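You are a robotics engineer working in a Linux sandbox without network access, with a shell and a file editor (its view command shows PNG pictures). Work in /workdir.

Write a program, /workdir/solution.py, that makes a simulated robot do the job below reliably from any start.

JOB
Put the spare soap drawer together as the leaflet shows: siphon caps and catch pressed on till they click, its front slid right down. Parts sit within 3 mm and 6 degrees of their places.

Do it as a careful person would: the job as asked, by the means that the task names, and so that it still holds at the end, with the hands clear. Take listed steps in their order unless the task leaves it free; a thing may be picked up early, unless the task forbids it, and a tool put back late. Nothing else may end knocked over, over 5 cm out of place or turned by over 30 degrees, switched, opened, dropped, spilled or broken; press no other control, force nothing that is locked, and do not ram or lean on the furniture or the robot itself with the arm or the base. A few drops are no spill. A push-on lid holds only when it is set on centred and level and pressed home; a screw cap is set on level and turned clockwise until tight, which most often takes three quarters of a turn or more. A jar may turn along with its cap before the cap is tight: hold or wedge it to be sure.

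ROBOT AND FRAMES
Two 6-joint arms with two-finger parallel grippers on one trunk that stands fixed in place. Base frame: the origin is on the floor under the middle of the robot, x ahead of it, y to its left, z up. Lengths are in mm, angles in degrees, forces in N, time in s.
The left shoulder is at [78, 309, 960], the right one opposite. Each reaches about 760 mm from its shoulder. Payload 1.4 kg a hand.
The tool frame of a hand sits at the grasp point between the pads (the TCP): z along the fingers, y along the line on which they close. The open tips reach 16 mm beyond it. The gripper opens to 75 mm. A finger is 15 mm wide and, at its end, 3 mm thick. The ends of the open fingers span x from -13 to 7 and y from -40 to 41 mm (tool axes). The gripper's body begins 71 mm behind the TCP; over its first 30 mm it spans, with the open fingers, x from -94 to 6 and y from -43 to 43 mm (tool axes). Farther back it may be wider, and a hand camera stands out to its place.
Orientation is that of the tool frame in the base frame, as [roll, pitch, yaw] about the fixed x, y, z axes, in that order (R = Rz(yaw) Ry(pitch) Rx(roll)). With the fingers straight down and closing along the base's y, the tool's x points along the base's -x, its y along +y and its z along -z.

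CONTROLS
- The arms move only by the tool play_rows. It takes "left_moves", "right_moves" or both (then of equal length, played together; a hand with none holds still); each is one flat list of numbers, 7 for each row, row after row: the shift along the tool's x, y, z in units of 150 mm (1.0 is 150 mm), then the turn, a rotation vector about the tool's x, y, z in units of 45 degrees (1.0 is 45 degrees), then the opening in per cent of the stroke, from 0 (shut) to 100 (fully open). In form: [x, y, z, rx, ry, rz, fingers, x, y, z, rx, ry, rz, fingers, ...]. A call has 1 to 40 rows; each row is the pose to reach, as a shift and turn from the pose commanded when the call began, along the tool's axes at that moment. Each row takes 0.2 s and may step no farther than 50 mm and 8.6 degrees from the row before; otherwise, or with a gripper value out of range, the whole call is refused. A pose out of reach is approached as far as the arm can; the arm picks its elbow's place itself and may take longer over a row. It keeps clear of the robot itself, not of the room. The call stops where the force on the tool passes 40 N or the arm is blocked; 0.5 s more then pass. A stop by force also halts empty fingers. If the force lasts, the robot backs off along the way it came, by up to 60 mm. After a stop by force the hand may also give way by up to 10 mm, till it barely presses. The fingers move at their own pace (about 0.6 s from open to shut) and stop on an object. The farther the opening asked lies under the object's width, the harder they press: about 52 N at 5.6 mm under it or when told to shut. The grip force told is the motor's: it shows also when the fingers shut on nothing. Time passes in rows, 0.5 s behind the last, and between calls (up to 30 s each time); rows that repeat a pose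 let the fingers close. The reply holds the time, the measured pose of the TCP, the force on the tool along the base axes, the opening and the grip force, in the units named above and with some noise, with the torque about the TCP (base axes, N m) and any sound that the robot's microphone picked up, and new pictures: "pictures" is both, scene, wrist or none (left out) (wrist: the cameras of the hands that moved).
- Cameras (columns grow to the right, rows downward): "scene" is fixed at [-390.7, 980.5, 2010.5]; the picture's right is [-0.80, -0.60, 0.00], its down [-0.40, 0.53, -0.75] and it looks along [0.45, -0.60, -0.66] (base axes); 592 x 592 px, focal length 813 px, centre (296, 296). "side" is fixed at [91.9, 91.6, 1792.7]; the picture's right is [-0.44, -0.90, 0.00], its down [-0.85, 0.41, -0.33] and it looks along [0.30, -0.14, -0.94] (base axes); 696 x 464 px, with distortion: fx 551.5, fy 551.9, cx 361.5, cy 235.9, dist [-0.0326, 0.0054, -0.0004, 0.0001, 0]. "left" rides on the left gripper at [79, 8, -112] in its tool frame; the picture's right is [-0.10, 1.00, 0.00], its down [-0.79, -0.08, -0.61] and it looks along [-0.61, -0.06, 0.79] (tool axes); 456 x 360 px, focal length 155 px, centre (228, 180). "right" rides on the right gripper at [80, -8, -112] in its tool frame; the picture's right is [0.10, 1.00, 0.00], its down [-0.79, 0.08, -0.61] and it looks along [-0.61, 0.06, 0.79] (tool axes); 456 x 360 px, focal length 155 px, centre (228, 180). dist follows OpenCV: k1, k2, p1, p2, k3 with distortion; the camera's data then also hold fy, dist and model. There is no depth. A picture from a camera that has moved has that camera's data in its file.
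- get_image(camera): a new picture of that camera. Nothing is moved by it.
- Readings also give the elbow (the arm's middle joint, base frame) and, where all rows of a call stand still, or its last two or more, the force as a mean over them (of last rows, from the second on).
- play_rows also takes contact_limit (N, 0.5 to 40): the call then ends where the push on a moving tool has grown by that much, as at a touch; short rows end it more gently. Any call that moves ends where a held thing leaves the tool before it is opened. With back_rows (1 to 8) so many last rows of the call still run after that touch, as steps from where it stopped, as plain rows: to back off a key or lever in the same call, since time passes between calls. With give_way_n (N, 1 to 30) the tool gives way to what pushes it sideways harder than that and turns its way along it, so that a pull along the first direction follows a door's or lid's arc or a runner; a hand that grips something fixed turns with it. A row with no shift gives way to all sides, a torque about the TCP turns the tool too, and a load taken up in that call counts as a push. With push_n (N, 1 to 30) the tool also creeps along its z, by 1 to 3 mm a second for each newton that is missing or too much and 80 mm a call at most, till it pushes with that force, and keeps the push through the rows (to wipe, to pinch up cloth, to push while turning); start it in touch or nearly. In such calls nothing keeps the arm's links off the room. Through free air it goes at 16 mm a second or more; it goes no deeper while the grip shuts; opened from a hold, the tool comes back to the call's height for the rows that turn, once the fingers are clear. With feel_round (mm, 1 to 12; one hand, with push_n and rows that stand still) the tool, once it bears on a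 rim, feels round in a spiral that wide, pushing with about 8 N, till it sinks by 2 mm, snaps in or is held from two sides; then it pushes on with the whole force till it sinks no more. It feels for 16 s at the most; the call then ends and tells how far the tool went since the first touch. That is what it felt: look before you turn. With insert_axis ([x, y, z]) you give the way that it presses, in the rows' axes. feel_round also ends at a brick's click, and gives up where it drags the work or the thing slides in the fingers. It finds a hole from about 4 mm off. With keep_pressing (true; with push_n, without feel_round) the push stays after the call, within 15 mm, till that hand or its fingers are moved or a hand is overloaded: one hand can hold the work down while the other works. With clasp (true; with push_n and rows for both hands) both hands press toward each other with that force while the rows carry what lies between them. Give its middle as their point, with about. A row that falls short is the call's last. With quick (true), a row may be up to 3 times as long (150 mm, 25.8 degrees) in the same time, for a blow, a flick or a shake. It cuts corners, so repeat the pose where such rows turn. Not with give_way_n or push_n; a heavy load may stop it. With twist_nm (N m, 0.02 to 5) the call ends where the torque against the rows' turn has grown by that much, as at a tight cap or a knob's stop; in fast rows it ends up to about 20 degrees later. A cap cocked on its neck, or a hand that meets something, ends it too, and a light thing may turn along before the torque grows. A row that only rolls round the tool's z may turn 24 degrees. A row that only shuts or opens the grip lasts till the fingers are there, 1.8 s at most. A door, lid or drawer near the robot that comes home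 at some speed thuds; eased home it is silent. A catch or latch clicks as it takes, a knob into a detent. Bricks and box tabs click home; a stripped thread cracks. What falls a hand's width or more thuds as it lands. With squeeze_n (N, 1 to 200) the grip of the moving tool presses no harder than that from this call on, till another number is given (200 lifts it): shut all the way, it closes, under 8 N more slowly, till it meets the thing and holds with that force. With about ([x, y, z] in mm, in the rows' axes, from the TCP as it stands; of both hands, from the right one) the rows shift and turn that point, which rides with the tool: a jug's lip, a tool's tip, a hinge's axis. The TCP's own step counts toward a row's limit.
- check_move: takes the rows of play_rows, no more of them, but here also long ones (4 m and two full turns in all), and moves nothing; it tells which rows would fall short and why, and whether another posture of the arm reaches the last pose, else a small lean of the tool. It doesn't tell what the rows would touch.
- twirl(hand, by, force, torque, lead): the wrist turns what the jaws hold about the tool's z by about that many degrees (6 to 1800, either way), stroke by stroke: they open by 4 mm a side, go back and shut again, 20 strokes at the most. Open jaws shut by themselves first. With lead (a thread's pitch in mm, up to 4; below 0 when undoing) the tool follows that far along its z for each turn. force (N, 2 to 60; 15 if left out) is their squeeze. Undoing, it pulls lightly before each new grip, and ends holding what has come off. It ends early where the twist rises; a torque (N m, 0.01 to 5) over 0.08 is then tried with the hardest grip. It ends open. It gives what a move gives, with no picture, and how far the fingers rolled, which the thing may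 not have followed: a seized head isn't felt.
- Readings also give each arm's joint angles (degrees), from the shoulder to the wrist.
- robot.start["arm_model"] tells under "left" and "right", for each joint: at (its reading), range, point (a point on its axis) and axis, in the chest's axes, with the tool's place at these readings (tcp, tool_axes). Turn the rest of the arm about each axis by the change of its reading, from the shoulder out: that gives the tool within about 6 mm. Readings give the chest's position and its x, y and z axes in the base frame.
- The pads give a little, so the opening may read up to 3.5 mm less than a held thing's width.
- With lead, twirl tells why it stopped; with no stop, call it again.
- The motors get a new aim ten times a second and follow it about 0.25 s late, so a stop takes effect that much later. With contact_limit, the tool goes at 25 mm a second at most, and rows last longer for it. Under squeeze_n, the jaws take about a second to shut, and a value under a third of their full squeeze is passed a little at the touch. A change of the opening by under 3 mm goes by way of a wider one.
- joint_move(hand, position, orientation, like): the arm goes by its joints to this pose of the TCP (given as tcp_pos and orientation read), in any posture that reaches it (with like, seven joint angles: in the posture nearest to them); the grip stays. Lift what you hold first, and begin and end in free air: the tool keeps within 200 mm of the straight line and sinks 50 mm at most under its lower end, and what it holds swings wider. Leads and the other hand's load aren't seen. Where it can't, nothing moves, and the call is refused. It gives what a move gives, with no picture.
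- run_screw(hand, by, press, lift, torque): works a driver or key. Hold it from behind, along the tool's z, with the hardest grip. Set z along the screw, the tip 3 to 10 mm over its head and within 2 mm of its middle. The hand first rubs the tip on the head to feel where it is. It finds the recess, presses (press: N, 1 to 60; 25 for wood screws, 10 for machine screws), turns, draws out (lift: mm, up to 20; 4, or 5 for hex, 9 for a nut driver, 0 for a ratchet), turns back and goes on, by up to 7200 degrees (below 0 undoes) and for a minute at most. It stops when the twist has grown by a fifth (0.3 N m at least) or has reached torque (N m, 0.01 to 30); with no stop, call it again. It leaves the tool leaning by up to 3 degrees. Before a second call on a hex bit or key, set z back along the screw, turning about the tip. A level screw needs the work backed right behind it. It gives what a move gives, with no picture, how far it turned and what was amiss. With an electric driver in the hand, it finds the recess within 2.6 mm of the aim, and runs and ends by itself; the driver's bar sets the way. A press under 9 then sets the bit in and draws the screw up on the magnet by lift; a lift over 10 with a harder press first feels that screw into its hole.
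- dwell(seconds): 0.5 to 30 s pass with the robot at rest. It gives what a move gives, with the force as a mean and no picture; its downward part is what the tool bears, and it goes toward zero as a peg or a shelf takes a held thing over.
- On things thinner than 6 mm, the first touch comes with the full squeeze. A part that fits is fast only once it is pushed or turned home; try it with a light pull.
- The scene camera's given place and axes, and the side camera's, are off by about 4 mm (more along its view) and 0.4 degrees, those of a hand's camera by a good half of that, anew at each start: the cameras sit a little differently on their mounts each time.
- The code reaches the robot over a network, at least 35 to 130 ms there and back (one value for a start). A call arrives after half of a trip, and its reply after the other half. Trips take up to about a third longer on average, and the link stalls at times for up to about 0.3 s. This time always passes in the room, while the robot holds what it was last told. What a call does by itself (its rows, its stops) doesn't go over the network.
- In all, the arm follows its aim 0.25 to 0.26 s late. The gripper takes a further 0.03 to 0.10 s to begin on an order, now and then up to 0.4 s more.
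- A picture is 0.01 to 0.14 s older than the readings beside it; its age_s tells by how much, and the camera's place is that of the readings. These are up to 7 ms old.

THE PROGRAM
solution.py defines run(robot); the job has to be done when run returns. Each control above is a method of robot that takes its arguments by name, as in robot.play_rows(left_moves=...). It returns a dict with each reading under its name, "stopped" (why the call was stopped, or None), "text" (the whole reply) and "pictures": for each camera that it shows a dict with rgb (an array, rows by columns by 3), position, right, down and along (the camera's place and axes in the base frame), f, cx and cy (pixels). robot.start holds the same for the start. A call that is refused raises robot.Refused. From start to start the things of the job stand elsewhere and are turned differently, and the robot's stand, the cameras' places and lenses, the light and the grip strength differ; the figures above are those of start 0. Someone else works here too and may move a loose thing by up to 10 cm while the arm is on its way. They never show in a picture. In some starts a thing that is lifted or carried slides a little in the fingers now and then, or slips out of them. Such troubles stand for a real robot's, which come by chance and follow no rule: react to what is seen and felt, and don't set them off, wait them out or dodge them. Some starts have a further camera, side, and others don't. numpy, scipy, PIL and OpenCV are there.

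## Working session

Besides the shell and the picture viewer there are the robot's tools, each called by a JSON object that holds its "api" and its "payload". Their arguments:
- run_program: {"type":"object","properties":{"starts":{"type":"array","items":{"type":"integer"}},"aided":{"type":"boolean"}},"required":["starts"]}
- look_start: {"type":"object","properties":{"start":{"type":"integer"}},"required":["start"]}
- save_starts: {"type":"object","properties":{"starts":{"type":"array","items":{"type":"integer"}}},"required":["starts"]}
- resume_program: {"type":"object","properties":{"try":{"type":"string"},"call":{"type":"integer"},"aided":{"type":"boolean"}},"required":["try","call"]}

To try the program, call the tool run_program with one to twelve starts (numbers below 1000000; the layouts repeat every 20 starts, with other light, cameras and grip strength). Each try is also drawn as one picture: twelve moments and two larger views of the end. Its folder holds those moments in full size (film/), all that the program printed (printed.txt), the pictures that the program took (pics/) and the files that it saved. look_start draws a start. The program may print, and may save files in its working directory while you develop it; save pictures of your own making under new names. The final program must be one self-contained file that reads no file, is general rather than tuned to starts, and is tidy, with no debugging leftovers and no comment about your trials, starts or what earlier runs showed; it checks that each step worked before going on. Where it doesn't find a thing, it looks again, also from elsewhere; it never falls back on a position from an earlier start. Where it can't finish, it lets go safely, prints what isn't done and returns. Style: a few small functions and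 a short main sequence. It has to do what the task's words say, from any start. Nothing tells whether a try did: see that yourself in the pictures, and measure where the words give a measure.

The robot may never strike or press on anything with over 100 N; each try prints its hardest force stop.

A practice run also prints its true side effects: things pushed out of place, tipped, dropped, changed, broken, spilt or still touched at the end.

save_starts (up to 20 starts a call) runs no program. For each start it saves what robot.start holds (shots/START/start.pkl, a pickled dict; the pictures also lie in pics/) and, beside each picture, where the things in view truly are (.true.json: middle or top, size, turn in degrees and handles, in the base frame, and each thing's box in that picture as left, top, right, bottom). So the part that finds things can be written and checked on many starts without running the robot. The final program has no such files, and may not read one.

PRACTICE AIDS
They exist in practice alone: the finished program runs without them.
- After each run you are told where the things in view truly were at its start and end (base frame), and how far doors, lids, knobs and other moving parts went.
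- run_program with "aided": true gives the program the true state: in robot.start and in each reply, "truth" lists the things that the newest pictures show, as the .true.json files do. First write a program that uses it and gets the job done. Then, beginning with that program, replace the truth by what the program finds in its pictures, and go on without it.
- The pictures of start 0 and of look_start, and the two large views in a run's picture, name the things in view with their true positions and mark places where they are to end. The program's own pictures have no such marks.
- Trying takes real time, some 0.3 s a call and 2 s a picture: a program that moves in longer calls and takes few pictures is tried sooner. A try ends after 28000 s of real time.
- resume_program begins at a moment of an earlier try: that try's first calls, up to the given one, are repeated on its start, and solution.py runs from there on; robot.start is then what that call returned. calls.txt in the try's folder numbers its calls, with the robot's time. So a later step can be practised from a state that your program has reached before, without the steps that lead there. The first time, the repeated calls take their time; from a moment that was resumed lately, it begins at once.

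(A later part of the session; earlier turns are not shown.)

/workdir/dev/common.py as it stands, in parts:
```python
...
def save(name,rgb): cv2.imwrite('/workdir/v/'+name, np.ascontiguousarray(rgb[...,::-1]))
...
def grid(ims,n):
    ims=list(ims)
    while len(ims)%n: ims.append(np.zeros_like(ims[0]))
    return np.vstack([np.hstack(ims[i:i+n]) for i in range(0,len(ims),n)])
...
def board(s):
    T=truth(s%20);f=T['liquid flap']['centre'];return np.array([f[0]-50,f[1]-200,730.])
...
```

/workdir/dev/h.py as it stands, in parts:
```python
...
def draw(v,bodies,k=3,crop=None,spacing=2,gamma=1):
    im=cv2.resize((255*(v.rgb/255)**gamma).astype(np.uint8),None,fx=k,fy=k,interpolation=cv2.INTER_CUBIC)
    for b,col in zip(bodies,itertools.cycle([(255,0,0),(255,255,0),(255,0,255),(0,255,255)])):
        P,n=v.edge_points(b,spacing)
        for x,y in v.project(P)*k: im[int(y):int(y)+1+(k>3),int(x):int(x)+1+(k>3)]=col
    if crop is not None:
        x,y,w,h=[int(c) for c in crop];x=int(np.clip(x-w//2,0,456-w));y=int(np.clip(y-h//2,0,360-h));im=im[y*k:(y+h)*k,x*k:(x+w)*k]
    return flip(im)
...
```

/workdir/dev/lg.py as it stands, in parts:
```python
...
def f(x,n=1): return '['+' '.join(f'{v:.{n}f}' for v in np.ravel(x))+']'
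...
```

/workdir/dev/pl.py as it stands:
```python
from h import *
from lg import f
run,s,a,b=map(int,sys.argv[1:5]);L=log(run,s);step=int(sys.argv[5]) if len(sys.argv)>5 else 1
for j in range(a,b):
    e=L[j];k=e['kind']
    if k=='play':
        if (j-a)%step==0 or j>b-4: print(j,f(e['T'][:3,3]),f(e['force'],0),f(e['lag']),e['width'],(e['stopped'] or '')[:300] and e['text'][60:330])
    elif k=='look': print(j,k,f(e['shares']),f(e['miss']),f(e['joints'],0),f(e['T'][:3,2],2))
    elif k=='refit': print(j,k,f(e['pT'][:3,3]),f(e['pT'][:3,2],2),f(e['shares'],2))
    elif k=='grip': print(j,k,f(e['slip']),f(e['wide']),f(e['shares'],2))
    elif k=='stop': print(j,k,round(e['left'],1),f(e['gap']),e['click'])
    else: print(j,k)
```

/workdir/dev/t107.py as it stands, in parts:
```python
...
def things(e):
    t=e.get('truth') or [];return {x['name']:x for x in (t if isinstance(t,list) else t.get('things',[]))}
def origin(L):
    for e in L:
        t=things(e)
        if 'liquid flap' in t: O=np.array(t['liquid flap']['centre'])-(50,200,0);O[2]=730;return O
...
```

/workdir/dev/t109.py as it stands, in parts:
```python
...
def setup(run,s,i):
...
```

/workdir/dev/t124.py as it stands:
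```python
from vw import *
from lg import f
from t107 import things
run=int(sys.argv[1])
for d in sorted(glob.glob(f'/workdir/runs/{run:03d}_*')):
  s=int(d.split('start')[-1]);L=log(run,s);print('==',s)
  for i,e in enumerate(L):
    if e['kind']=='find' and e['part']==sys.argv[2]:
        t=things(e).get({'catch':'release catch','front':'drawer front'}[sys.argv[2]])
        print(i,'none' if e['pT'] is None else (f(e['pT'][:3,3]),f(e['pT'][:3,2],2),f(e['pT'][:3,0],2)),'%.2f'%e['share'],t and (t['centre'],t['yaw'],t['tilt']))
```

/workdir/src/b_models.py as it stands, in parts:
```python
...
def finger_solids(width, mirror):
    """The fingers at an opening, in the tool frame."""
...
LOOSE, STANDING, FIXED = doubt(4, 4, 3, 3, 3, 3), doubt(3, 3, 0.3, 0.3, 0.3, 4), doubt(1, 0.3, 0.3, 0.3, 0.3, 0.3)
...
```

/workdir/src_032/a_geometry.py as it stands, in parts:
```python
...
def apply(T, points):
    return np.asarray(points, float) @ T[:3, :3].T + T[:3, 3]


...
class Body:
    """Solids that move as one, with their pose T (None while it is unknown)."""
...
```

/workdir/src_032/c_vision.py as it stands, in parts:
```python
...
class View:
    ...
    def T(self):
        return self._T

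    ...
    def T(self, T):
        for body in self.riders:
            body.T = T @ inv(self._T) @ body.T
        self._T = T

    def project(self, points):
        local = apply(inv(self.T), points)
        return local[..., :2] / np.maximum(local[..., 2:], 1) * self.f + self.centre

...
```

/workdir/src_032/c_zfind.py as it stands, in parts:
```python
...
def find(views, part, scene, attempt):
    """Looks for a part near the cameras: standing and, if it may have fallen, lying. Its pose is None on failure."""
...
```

```bash
cd /workdir/dev; python t107.py 32 catch | grep 6219; python t107.py 32 front | grep 6215; python pl.py 32 6219 484 530; cat t98.py | head -30
```

```text
32 6219 517 1 g off [1.8 8.3 0.1] slip [-0.4 -0.1 -0.1] wide [-0.6 -0.0 -0.7] [0.77 0.75] err [-3.2 -0.6 2.5] tilt 3 1 -> ('stop', 10, False)
32 6219 530 2 g off [1.8 8.3 0.1] slip [0.3 0.2 0.2] wide [1.9 -0.2 7.2] [0.72 0.80] err [-3.8 0.2 1.9] tilt 3 0 -> ('stop', 10, False)
32 6219 768 1 g off [2.2 7.0 0.0] slip [-1.1 0.1 -0.1] wide [-1.9 0.3 -1.5] [0.62 0.71] err [-7.2 -1.8 10.0] tilt 1 1 -> ('trouble', 0, None)
32 6219 785 2 g off [2.2 7.0 0.0] slip [1.6 0.0 -0.0] wide [3.3 -0.0 2.7] [0.66 0.68] err [-10.4 -0.8 9.7] tilt 1 0 -> ('trouble', 0, None)
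32 6219 872 1 g off [-0.0 -0.2 -0.0] slip [-0.6 0.6 0.1] wide [-0.5 1.0 2.8] [0.81 0.84] err [0.1 -1.0 2.3] tilt 1 1 -> ('plan', 0, None)
32 6219 926 1 g off [-0.2 0.7 0.1] slip [0.9 -0.4 -0.0] wide [1.1 -0.7 -0.0] [0.92 0.92] err [0.9 -1.0 0.0] tilt 1 1 -> ('stop', -1, True)
32 6219 938 2 g off [-0.2 0.7 0.1] slip [1.2 -0.3 -0.1] wide [1.3 -0.4 0.3] [0.87 0.84] err [-0.1 -0.3 0.2] tilt 1 0 -> ('stop', -1, True)
32 6215 585 1 g off [-0.3 0.8 0.1] slip [0.7 -1.2 -0.1] wide [1.3 -1.6 -1.0] [0.70 0.70 0.69] err [-2.0 -0.3 2.0] tilt 1 1 -> ('plan', 0, None)
32 6215 674 1 P off [0.1 0.5 -0.1] slip [-5.0 -1.0 -4.1] wide [-5.0 -1.0 -4.1] [0.61 0.75 0.68] err [2.6 1.5 2.2] tilt 1 5 -> ('stop', 61, np.False_)
32 6215 685 2 g off [0.1 0.5 -0.1] slip [-0.3 -0.2 -0.3] wide [-0.5 -0.1 -0.5] [0.68 0.68 0.73] err [2.3 0.5 1.9] tilt 4 0 -> ('stop', 61, np.False_)
32 6215 925 1 G off [0.5 0.6 0.0] slip [-1.5 4.8 -2.3] wide [-3.5 1.8 -3.7] [0.64 0.70 0.74] err [1.0 1.7 0.5] tilt 2 3 -> ('stop', 54, np.False_)
32 6215 934 2 g off [0.5 0.6 0.0] slip [1.8 0.0 0.8] wide [2.1 0.3 1.0] [0.74 0.74 0.73] err [0.2 0.6 -0.0] tilt 1 1 -> ('stop', 54, np.False_)
484 [357.6 -263.4 790.5] [0 -0 1] [0.2 0.5 0.1 0.0 0.5 0.4] 30.7 
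485 look [0.9 0.9] [1.2 0.6 1.0 0.7 -0.5 -0.2] [4 19 129 26 101 76] [0.08 -0.19 -0.98]
486 refit [355.0 -265.2 734.6] [-0.01 0.01 1.00] [0.95]
487 [356.2 -261.2 776.5] [1 0 0] [0.2 0.5 -0.1 0.4 0.6 0.2] 30.7 
488 [353.6 -262.1 775.1] [-1 -0 1] [0.2 0.6 -0.1 0.2 0.6 0.2] 30.7 
489 settle
490 [353.8 -262.3 770.0] [-1 0 1] [0.1 0.4 -0.0 0.1 0.4 0.1] 30.7 
491 [354.0 -262.4 768.0] [0 -0 1] [0.1 0.4 0.1 -0.1 0.3 0.0] 30.7 
492 [354.1 -262.1 767.0] [0 -0 0] [0.1 0.4 0.2 -0.2 0.2 -0.1] 30.7 
493 [354.5 -261.5 765.0] [1 -2 0] [-0.1 0.2 0.4 -0.3 0.0 -0.2] 30.7 
494 look [1.0 1.0] [0.0 0.0 0.0 0.0 0.0 0.0] [5 24 130 21 103 78] [0.08 -0.20 -0.98]
495 refit [354.7 -265.5 734.5] [-0.01 0.00 1.00] [0.95]
496 [353.4 -262.6 764.3] [2 1 -2] [-0.0 -0.6 0.2 0.0 0.0 -0.1] 30.7 
497 settle
498 [351.5 -262.5 761.7] [-1 0 1] [-0.1 0.4 -0.1 0.0 0.0 -0.2] 30.7 
499 [349.9 -262.5 759.1] [-1 0 1] [-0.1 0.2 -0.2 -0.4 -0.0 -0.4] 30.7 
500 [352.8 -262.6 756.5] [-0 0 1] [-0.1 0.2 -0.1 -0.2 -0.0 -0.1] 30.7 
501 [353.2 -262.4 754.8] [-2 0 1] [-0.1 0.3 0.0 -0.4 -0.1 0.1] 30.7 
502 [355.4 -262.6 753.4] [-1 0 1] [-0.1 0.4 0.1 -0.1 -0.1 -0.0] 30.7 
503 [355.6 -262.1 752.6] [1 0 2] [-0.1 0.4 0.2 -0.0 -0.1 -0.1] 30.7 
504 [354.8 -262.4 751.8] [0 -0 1] [-0.1 0.6 0.2 0.1 -0.0 0.0] 30.7 
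505 note
506 [354.3 -261.6 751.5] [-1 -1 1] [-0.2 -0.0 -0.1 0.1 -0.0 -0.1] 30.7 
507 [353.3 -262.5 752.1] [1 0 -1] [-0.0 -0.7 -0.3 0.4 0.1 0.1] 30.7 
508 settle
509 [353.2 -262.2 752.0] [0 1 0] [-0.2 -0.8 -0.2 0.3 -0.0 0.0] 17.2 
510 shut
511 [348.7 -261.9 777.4] [1 -0 -1] [-0.1 -0.6 -0.6 0.5 0.0 -0.1] 17.2 
512 [345.2 -261.6 843.0] [-1 -0 -0] [-0.1 -0.3 -0.9 0.8 0.1 -0.1] 17.2 
513 [413.2 -123.6 865.5] [-4 -2 1] [0.2 0.8 -0.8 0.6 -0.3 -0.2] 17.2 
514 [423.6 43.9 850.9] [-6 -6 0] [0.2 1.0 -1.1 0.8 -0.3 -0.4] 17.2 
515 [425.6 45.8 847.2] [0 1 1] [0.2 0.7 0.2 0.1 -0.3 -0.4] 17.2 
516 look [0.9 1.0] [-0.0 -3.1 -1.0 -0.7 0.2 -0.1] [44 53 56 59 82 -42] [0.02 0.21 -0.98]
517 grip [-0.4 -0.1 -0.1 0.2 -0.1 0.8] [-0.6 -0.1 -0.0 0.2 -0.7 0.8] [0.77 0.75]
518 refit [425.9 45.1 827.4] [-0.01 0.00 1.00] [0.77]
519 [421.5 42.7 838.4] [-3 -3 0] [0.3 0.7 -0.3 0.2 -0.1 -0.3] 17.2 
520 [422.1 44.7 835.6] [-2 -2 1] [0.3 0.8 -0.1 -0.1 -0.2 -0.2] 17.2 
521 [423.2 46.3 833.1] [1 0 1] [0.2 0.5 0.6 -0.5 -0.3 -0.1] 17.2 
522 [421.4 45.7 826.7] [1 1 1] [0.1 0.5 0.2 -0.1 -0.3 -0.1] 17.2 
523 [422.1 46.7 825.7] [-0 -0 1] [0.1 0.7 0.5 -0.4 -0.1 -0.0] 17.2 
524 [421.8 45.4 820.1] [1 1 1] [0.1 0.8 -0.1 0.1 0.0 0.0] 17.2 
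525 [421.7 45.4 819.7] [-1 -0 1] [0.2 1.0 -0.2 0.0 0.2 0.1] 17.2 
526 [421.7 45.2 814.5] [3 2 0] [0.1 0.6 -0.2 0.2 0.1 0.1] 17.2 
527 [421.6 45.6 816.2] [-0 -0 -1] [0.1 -0.8 -0.1 0.1 0.1 0.0] 17.2 
528 settle
529 look [0.9 0.9] [1.0 0.8 -0.6 -0.1 0.1 0.2] [45 56 58 55 81 -43] [-0.00 0.20 -0.98]
from vw import *
# truth against belief for the held part
def tp(name,t):
    TC={'green cap':((0,0,34.5),0),'blue cap':((0,0,34.5),0),'catch':((11.5,0,9),0),'flap':((0,0,37),90),'comb':((0,0,37),90),'cover':((0,0,14),0),'front':((0,0,39),0)}
    return np.array(t['centre']),TC[name][0]
TN={'green cap':'green siphon cap','blue cap':'blue siphon cap','cover':'softener cover','comb':'lint comb','flap':'liquid flap','catch':'release catch','front':'drawer front'}
run,s,lo,hi=map(int,sys.argv[1:5]);L=log(run,s)
def things(e):
    t=e.get('truth') or [];return {x['name']:x for x in (t if isinstance(t,list) else t.get('things',[]))}
O=None
for e in L:
    t=things(e)
    if 'liquid flap' in t: O=np.array(t['liquid flap']['centre'])-(50,200,0);O[2]=730;break
for i in range(lo,hi):
    if i<len(L) and L[i]['kind']=='refit':
        e=L[i];t=things(e).get(TN[e['part']]);B=e['poses'][0][1];T=e['pT']
        if t: c,o=tp(e['part'],t);print(i,e['part'],'belief',apply(T,o)-B[:3,3],'tilt',turn_of(T@inv(upright(T)))[:2],'yaw %.1f'%turn_of(upright(T))[2],'truth',c-O,t['tilt'],t['yaw'],'drawer',change(B,e['poses'][1][1])[[0,1,5]])
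```

```bash
cd /workdir/dev; python t98.py 32 6219 484 760 | head -60; python t98.py 32 6215 646 990 | head -70
```

```text
486 catch belief [ -33.74 -180.15   13.61] tilt [-0.32 -0.52] yaw 109.0 truth [ -32. -182.    9.] 0 109.0 drawer [-0.01 -1.13  0.04]
495 catch belief [ -34.15 -180.49   13.47] tilt [-0.23 -0.49] yaw 109.4 truth [ -32. -182.    9.] 0 109.0 drawer [-0.01 -1.13  0.04]
518 catch belief [ 40.59 107.76 106.49] tilt [-0.18 -0.71] yaw -91.5 truth [ 40. 111. 104.] 3 -92.0 drawer [ 0.57 -1.11  0.1 ]
531 catch belief [ 36.85 111.23  76.87] tilt [-0.43  0.12] yaw -89.9 truth [ 37. 115.  75.] 3 -90.0 drawer [ 0.75 -1.18  0.12]
549 catch belief [ 36.89 111.53  76.88] tilt [-0.02  0.08] yaw -89.9 truth [ 36. 116.  75.] 3 -90.0 drawer [ 1.4  -1.19  0.2 ]
570 catch belief [ 38.17 112.28  80.08] tilt [-7.07  0.03] yaw -88.7 truth [ 37. 116.  78.] 3 -90.0 drawer [ 1.86 -0.96  0.25]
591 catch belief [ 37.42 110.6   78.  ] tilt [0.12 0.21] yaw -89.5 truth [ 36. 116.  76.] 4 -91.0 drawer [ 1.58 -1.21  0.17]
612 catch belief [ 38.01 110.8   77.95] tilt [-0.12  0.12] yaw -90.5 truth [ 37. 115.  76.] 4 -92.0 drawer [ 1.6  -0.87  0.12]
638 catch belief [ 38.96 112.04  77.73] tilt [0.25 0.21] yaw -89.9 truth [ 38. 117.  76.] 5 -91.0 drawer [ 1.67 -0.9   0.14]
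657 catch belief [ 40.3  113.98  78.68] tilt [ 0.   -0.09] yaw -89.5 truth [ 39. 117.  76.] 4 -91.0 drawer [ 1.45 -0.6   0.16]
682 catch belief [ 36.56 108.83  79.45] tilt [0.22 0.13] yaw -90.4 truth [ 35. 114.  77.] 5 -91.0 drawer [ 1.71 -0.74  0.13]
705 catch belief [ -28.14 -177.8    42.95] tilt [ 0.59 -1.02] yaw 110.0 truth [ -26. -179.   41.] 4 109.0 drawer [ 0.42 -1.51 -0.14]
734 catch belief [ -31.84 -183.61   13.54] tilt [-0.59 -0.52] yaw 109.3 truth [ -30. -185.    9.] 0 109.0 drawer [ 0.43 -0.86 -0.14]
743 catch belief [ -32.54 -183.06   13.43] tilt [-0.58 -0.52] yaw 109.5 truth [ -30. -185.    9.] 0 109.0 drawer [ 0.43 -0.86 -0.14]
650 front belief [  18.44 -411.69   29.98] tilt [0.13 1.07] yaw 177.7 truth [  18. -411.   29.] 0 178.0 drawer [ 1.14  0.31 -0.02]
660 front belief [  18.36 -411.54   29.9 ] tilt [-0.01  1.09] yaw 177.6 truth [  18. -411.   29.] 0 178.0 drawer [ 1.14  0.31 -0.02]
675 front belief [   4.57 -129.57  126.17] tilt [ 0.34 -4.49] yaw -90.3 truth [   2. -131.  124.] 1 -91.0 drawer [1.03 0.36 0.02]
686 front belief [   1.32 -126.5   100.85] tilt [ 0.36 -0.26] yaw -89.9 truth [  -1. -127.   99.] 4 -90.0 drawer [0.96 0.3  0.05]
704 front belief [   1.03 -127.22  101.12] tilt [ 0.08 -0.11] yaw -89.9 truth [  -2. -128.   99.] 4 -90.0 drawer [0.96 0.26 0.07]
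722 front belief [   1.03 -127.9   101.12] tilt [-0.16  0.36] yaw -89.8 truth [  -1. -129.   99.] 4 -90.0 drawer [1.   0.13 0.1 ]
758 front belief [  -0.14 -131.72   95.96] tilt [-1.33 -0.59] yaw -90.0 truth [  -1. -133.   98.] 4 -90.0 drawer [-2.96 -2.01  0.39]
774 front belief [  -2.02 -127.73   98.86] tilt [-0.03 -0.43] yaw -89.4 truth [  -3. -129.  100.] 4 -90.0 drawer [-5.93  1.96  0.91]
797 front belief [  -5.1  -128.67  101.86] tilt [ 0.22 -0.06] yaw -89.2 truth [  -6. -130.  101.] 4 -89.0 drawer [-9.65  0.83  1.18]
832 front belief [  -4.04 -129.68  101.2 ] tilt [-0.53 -0.13] yaw -88.7 truth [  -4. -131.  100.] 5 -89.0 drawer [-9.21 -1.3   1.62]
851 front belief [  -6.91 -131.07  100.6 ] tilt [-0.31 -0.19] yaw -88.7 truth [  -8. -133.   99.] 4 -89.0 drawer [-11.76  -3.52   1.47]
868 front belief [  24.08 -407.52   60.45] tilt [ 1.87 -0.12] yaw 177.9 truth [  22. -406.   59.] 6 178.0 drawer [-11.76  -3.52   1.47]
893 front belief [  18.61 -415.42   29.79] tilt [0.01 0.7 ] yaw 177.0 truth [  17. -416.   29.] 0 177.0 drawer [-17.4   -9.14   1.2 ]
905 front belief [  18.17 -414.69   30.42] tilt [-0.14  0.65] yaw 176.6 truth [  17. -416.   29.] 0 177.0 drawer [-17.4   -9.14   1.2 ]
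926 front belief [  -7.99 -137.32  119.52] tilt [ 0.94 -2.98] yaw -88.9 truth [  -9. -139.  119.] 2 -89.0 drawer [-16.89  -9.7    1.18]
935 front belief [ -15.81 -137.4   100.  ] tilt [0.25 0.91] yaw -88.9 truth [ -16. -138.  100.] 1 -89.0 drawer [-16.89  -9.93   1.16]
954 front belief [ -13.49 -138.74   99.69] tilt [-0.07 -0.27] yaw -89.0 truth [ -14. -139.   99.] 1 -89.0 drawer [-16.82  -9.88   1.18]
```

```bash
cd /workdir/dev; python t124.py 32 catch | awk '/== 6219/{p=1} p'; cat > t129.py <<'E'
from t109 import *
import h
_bf=best_fit
def bf(views,body,poses,spread=LOOSE,spacing=1.5):
    poses=list(poses);s=_bf(views,body,poses,spread,spacing)
    if body.T is not None: print('  n',len(poses),'share %.2f'%s,f(body.T[:3,3]-sc.board.T[:3,3]),f(body.T[:3,2],2),f(np.sqrt(np.diag(spread))))
    return s
h.best_fit=bf
ims=[]
for i in (13,33,727):
    L,sc,views,part=setup(32,6219,i);print(i,things(L[i]).get('release catch'),origin(L),[f(v.T[:3,3]-sc.board.T[:3,3],0) for v in views])
    find(views,part,sc,1 if i>20 else 0)
    if part.T is None: continue
    for v in views:
        c=v.project(apply(part.T,part.corners).mean(0));ims.append(draw(v,[part,sc.stands,sc.board],6,(c[0],c[1],66,66),gamma=.8))
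save('a.png',grid(ims,3))
E
python t129.py
```

```text
== 6219
13 none 0.95 ([352.0, -262.0, 739.0], 109.0, 0)
24 none 0.00 ([352.0, -262.0, 739.0], 109.0, 0)
33 ('[356.4 -267.1 730.0]', '[-0.00 0.00 1.00]', '[-0.34 0.94 -0.00]') 0.87 ([352.0, -262.0, 739.0], 109.0, 0)
727 ('[358.7 -270.7 730.1]', '[-0.00 -0.00 1.00]', '[-0.33 0.94 0.00]') 0.91 ([355.0, -265.0, 739.0], 109.0, 0)
817 none 0.91 ([360.0, -274.0, 739.0], 108.0, 0)
826 none 0.00 ([360.0, -274.0, 739.0], 108.0, 0)
835 ('[364.3 -279.2 730.2]', '[-0.00 0.00 1.00]', '[-0.32 0.95 -0.00]') 0.93 ([360.0, -274.0, 739.0], 108.0, 0)
13 {'name': 'release catch', 'centre': [352.0, -262.0, 739.0], 'size': [41.0, 18.0, 18.0], 'yaw': 109.0, 'tilt': 0, 'foot_top_z': [730.0, 748.0]} [385. -80. 730.] ['[-89 -191 265]', '[-96 -268 289]', '[-77 -375 263]']
  n 3 share 0.95 [-28.6 -192.0 1.1] [-0.01 -0.07 1.00] [4.0 4.0 3.0 3.0 3.0 3.0]
  n 1 share 0.94 [-28.4 -191.9 0.5] [-0.02 -0.05 1.00] [4.0 4.0 3.0 3.0 3.0 3.0]
  n 1 share 0.85 [-36.3 -170.0 2.4] [-0.03 -0.07 1.00] [4.0 4.0 3.0 3.0 3.0 3.0]
33 {'name': 'release catch', 'centre': [352.0, -262.0, 739.0], 'size': [41.0, 18.0, 18.0], 'yaw': 109.0, 'tilt': 0, 'foot_top_z': [730.0, 748.0]} [385. -80. 730.] ['[-58 -145 264]', '[-92 -83 289]', '[-150 -180 265]']
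  n 20 share 0.89 [-28.6 -193.2 1.8] [-0.01 0.05 1.00] [4.0 4.0 3.0 3.0 3.0 3.0]
  n 1 share 0.90 [-28.6 -193.5 2.0] [-0.02 0.06 1.00] [4.0 4.0 3.0 3.0 3.0 3.0]
  n 1 share 0.67 [-36.1 -171.5 -0.2] [-0.02 0.05 1.00] [4.0 4.0 3.0 3.0 3.0 3.0]
  n 1 share 0.82 [-28.7 -192.4 0.2] [-0.00 0.00 1.00] [6.0 6.0 0.6 0.6 0.6 8.0]
727 {'name': 'release catch', 'centre': [355.0, -265.0, 739.0], 'size': [41.0, 18.0, 18.0], 'yaw': 109.0, 'tilt': 0, 'foot_top_z': [730.0, 748.0]} [385. -80. 730.] ['[-94 -195 265]', '[-95 -266 289]', '[-76 -373 260]']
  n 23 share 0.98 [-25.6 -195.5 1.3] [-0.06 -0.06 1.00] [4.0 4.0 3.0 3.0 3.0 3.0]
  n 1 share 0.96 [-25.5 -195.8 1.5] [-0.06 -0.04 1.00] [4.0 4.0 3.0 3.0 3.0 3.0]
  n 1 share 0.86 [-33.1 -173.5 2.2] [-0.08 -0.06 0.99] [4.0 4.0 3.0 3.0 3.0 3.0]
  n 1 share 0.91 [-26.2 -196.2 0.3] [-0.00 -0.00 1.00] [6.0 6.0 0.6 0.6 0.6 8.0]
```

View /workdir/v/a.png

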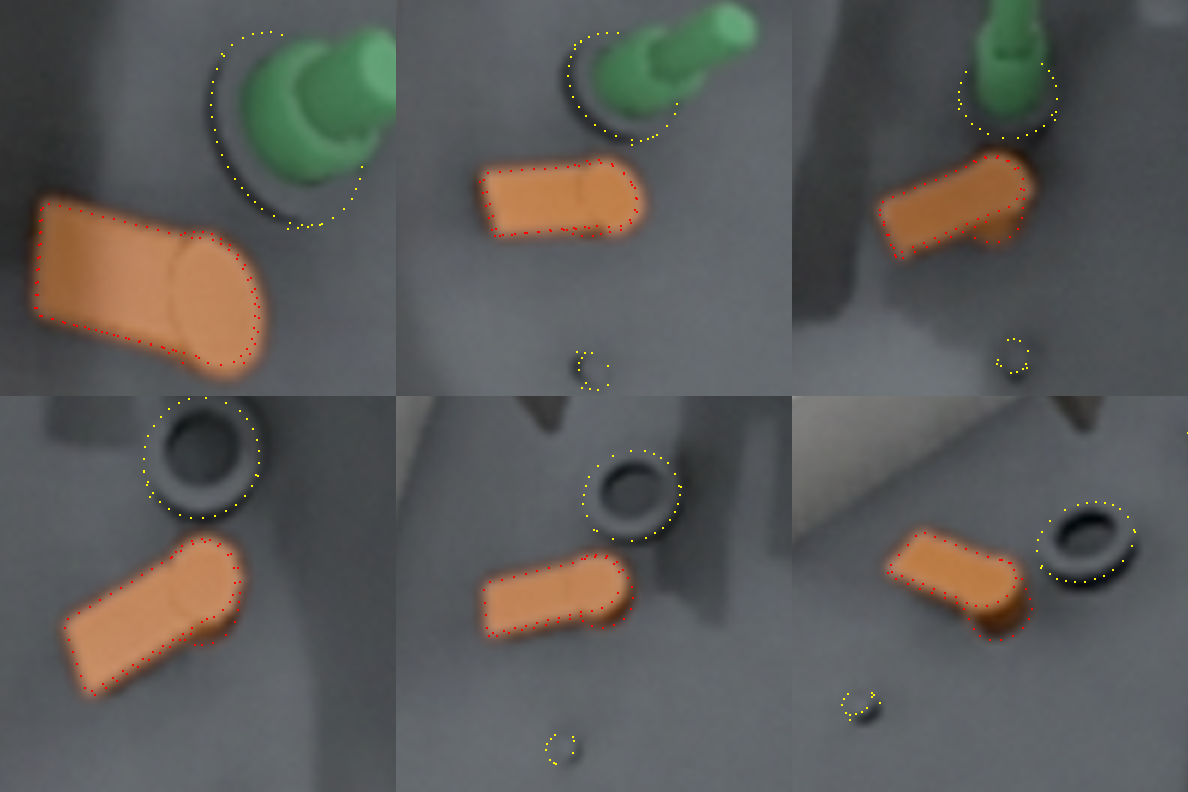

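```bash
cd /workdir/dev; cat > t130.py <<'E'
from vw import *
from lg import f
from t107 import things,origin
for run in map(int,sys.argv[1].split(',')):
  for d in sorted(glob.glob(f'/workdir/runs/{run:03d}_*')):
    s=int(d.split('start')[-1]);L=log(run,s);O=origin(L)
    for i,e in enumerate(L):
        if e['kind']=='note' and e['what'].startswith('ground'):
            p=max(j for j in range(i) if L[j]['kind']=='plan');R=[L[j] for j in range(p,i) if L[j]['kind']=='refit'];a=next(L[j] for j in range(p,i) if L[j]['kind']=='look')
            t=things(R[0]).get('release catch')
            if not t: continue
            B=R[0]['poses'][0][1];lev=t['foot_top_z'][0]-730
            tips=apply(e['T'],Body(finger_solids(e['width'],1)).corners)[:,2].min()-B[2,3]-lev
            print(run,s,i,e['what'],'| part z',f(np.array([r['pT'][2,3]-B[2,3]-lev for r in R])),'share',f(np.array([r['shares'][0] for r in R]),2),'tips %.1f'%tips,'look',f(a['shares']),'prior sd z %.1f'%np.sqrt(a['spread'][2,2]),'miss z %.1f'%a['miss'][2])
E
python t130.py 30,31,32
```

```text
30 6100 49 ground 1.1 F7 | part z [0.5 0.4] share [0.86 0.84] tips 1.5 look [0.9 0.9] prior sd z 2.8 miss z -0.4
30 6100 108 ground 2.9 F5 | part z [0.3 0.9] share [0.69 0.76] tips 3.8 look [0.9 0.5] prior sd z 2.3 miss z 0.4
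30 6101 49 ground 1.7 F6 | part z [0.2 -0.2] share [0.87 0.71] tips 1.5 look [0.9 0.9] prior sd z 2.2 miss z 1.5
30 6103 50 ground 2.2 F5 | part z [0.5 1.1] share [0.67 0.75] tips 3.3 look [0.7 0.9] prior sd z 3.6 miss z -2.4
30 6105 52 ground 1.0 F6 | part z [0.7 0.8] share [0.78 0.55] tips 1.7 look [0.9 0.9] prior sd z 4.0 miss z -0.5
30 6107 55 ground 2.0 F5 | part z [0.7 0.5] share [0.75 0.59] tips 2.4 look [0.9 0.8] prior sd z 3.1 miss z -4.3
30 6109 53 ground 1.1 F5 | part z [0.4 -0.2] share [0.94 0.88] tips 0.9 look [0.8 0.7] prior sd z 2.1 miss z 0.8
30 6111 47 ground 2.2 F5 | part z [0.2 0.1] share [0.95 0.87] tips 2.4 look [0.9 0.9] prior sd z 1.6 miss z 1.7
30 6111 121 ground 2.1 F6 | part z [-0.2 0.1] share [0.76 0.66] tips 2.2 look [0.9 0.8] prior sd z 2.8 miss z -2.9
30 6113 51 ground 0.7 F4 | part z [0.7 1.0] share [0.72 0.81] tips 1.7 look [1.0 0.7] prior sd z 2.0 miss z -0.2
30 6113 108 ground 2.7 F4 | part z [-0.3 0.2] share [0.85 0.67] tips 2.9 look [0.9 0.0] prior sd z 2.8 miss z -1.4
30 6115 52 ground 1.5 F4 | part z [0.4 1.0] share [0.71 0.75] tips 2.4 look [0.7 0.8] prior sd z 3.8 miss z -0.3
30 6117 55 ground 0.7 F5 | part z [0.5 1.2] share [0.78 0.84] tips 1.9 look [0.9 0.9] prior sd z 3.9 miss z -3.7
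30 6119 47 ground 4.0 F5 | part z [0.3 0.7] share [0.72 0.78] tips 4.7 look [0.9 0.6] prior sd z 2.3 miss z -0.5
30 6119 102 ground 2.8 F5 | part z [0.7 0.8] share [0.93 0.91] tips 3.5 look [0.9 0.7] prior sd z 4.3 miss z 1.3
31 6102 47 ground 1.6 F6 | part z [0.8 0.6] share [0.89 0.81] tips 2.1 look [1.0 0.8] prior sd z 1.9 miss z 0.3
31 6106 57 ground 0.9 F4 | part z [0.6 1.3] share [0.77 0.76] tips 2.2 look [0.9 0.9] prior sd z 4.0 miss z -3.3
31 6106 130 ground 0.9 F4 | part z [0.7 1.5] share [0.76 0.73] tips 2.3 look [0.7 0.9] prior sd z 4.2 miss z -3.7
31 6108 56 ground 2.4 F6 | part z [1.0 1.2] share [0.71 0.74] tips 3.6 look [0.9 0.8] prior sd z 2.1 miss z -0.1
31 6110 49 ground 1.8 F5 | part z [0.5 0.7] share [0.87 0.81] tips 2.5 look [0.9 0.8] prior sd z 2.7 miss z 1.0
31 6112 47 ground -0.7 F8 | part z [4.1 2.5] share [0.81 0.76] tips 1.0 look [0.9 0.9] prior sd z 2.3 miss z 0.3
31 6114 56 ground 1.0 F4 | part z [0.7 1.7] share [0.71 0.72] tips 2.6 look [0.8 0.9] prior sd z 3.9 miss z -3.6
31 6116 56 ground 0.8 F6 | part z [0.3 0.3] share [0.61 0.74] tips 1.2 look [0.8 0.9] prior sd z 4.2 miss z -7.1
32 6102 476 ground 2.4 F7 | part z [0.5 1.2] share [0.83 0.81] tips 3.6 look [0.9 0.8] prior sd z 1.4 miss z 0.8
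32 6204 470 ground 5.3 F7 | part z [0.2 1.2] share [0.71 0.80] tips 6.4 look [0.7 0.9] prior sd z 1.5 miss z 1.2
32 6205 525 ground 2.5 F4 | part z [0.7 0.4] share [0.67 0.65] tips 2.9 look [0.9 0.8] prior sd z 3.9 miss z -0.2
32 6207 531 ground 2.1 F4 | part z [0.4 0.4] share [0.70 0.49] tips 2.5 look [0.9 0.8] prior sd z 3.0 miss z -0.1
32 6208 493 ground 2.5 F7 | part z [0.7 0.9] share [0.72 0.86] tips 3.4 look [0.8 0.8] prior sd z 2.2 miss z -0.9
32 6210 570 ground 1.0 F6 | part z [0.5 0.5] share [0.78 0.80] tips 1.6 look [0.9 0.9] prior sd z 2.3 miss z 0.6
32 6211 474 ground 1.0 F7 | part z [0.5 0.7] share [0.93 0.86] tips 1.7 look [0.9 0.8] prior sd z 1.5 miss z 0.3
32 6211 528 ground 1.7 F6 | part z [1.0 0.4] share [0.87 0.81] tips 2.1 look [1.0 0.8] prior sd z 1.9 miss z -1.8
32 6212 488 ground -1.5 F6 | part z [4.4 3.6] share [0.95 0.71] tips 1.8 look [0.9 0.8] prior sd z 2.3 miss z 1.3
32 6213 554 ground -0.2 F5 | part z [0.7 0.6] share [0.95 0.70] tips 0.4 look [0.9 0.6] prior sd z 1.8 miss z -0.7
32 6213 606 ground 1.6 F5 | part z [0.5 1.0] share [0.85 0.75] tips 2.6 look [1.0 0.6] prior sd z 3.2 miss z 0.5
32 6215 506 ground 0.4 F4 | part z [0.5 0.7] share [0.76 0.84] tips 1.1 look [0.8 0.9] prior sd z 3.0 miss z -0.6
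32 6218 506 ground 0.2 F10 | part z [0.6 1.5] share [0.73 0.83] tips 1.6 look [0.8 0.9] prior sd z 1.9 miss z 0.9
32 6219 505 ground 0.3 F1 | part z [4.7 4.5] share [0.95 0.95] tips 4.8 look [0.9 0.9] prior sd z 2.2 miss z 1.0
32 6219 751 ground 6.8 F5 | part z [4.7 4.6] share [0.95 0.82] tips 11.3 look [0.9 0.9] prior sd z 1.9 miss z -1.3
32 6219 859 ground 2.0 F4 | part z [0.5 0.9] share [0.72 0.66] tips 2.9 look [0.9 0.8] prior sd z 1.4 miss z -0.4
32 6219 914 ground 1.4 F6 | part z [1.0 1.5] share [0.89 0.84] tips 2.8 look [0.7 0.0] prior sd z 2.5 miss z 0.1
```

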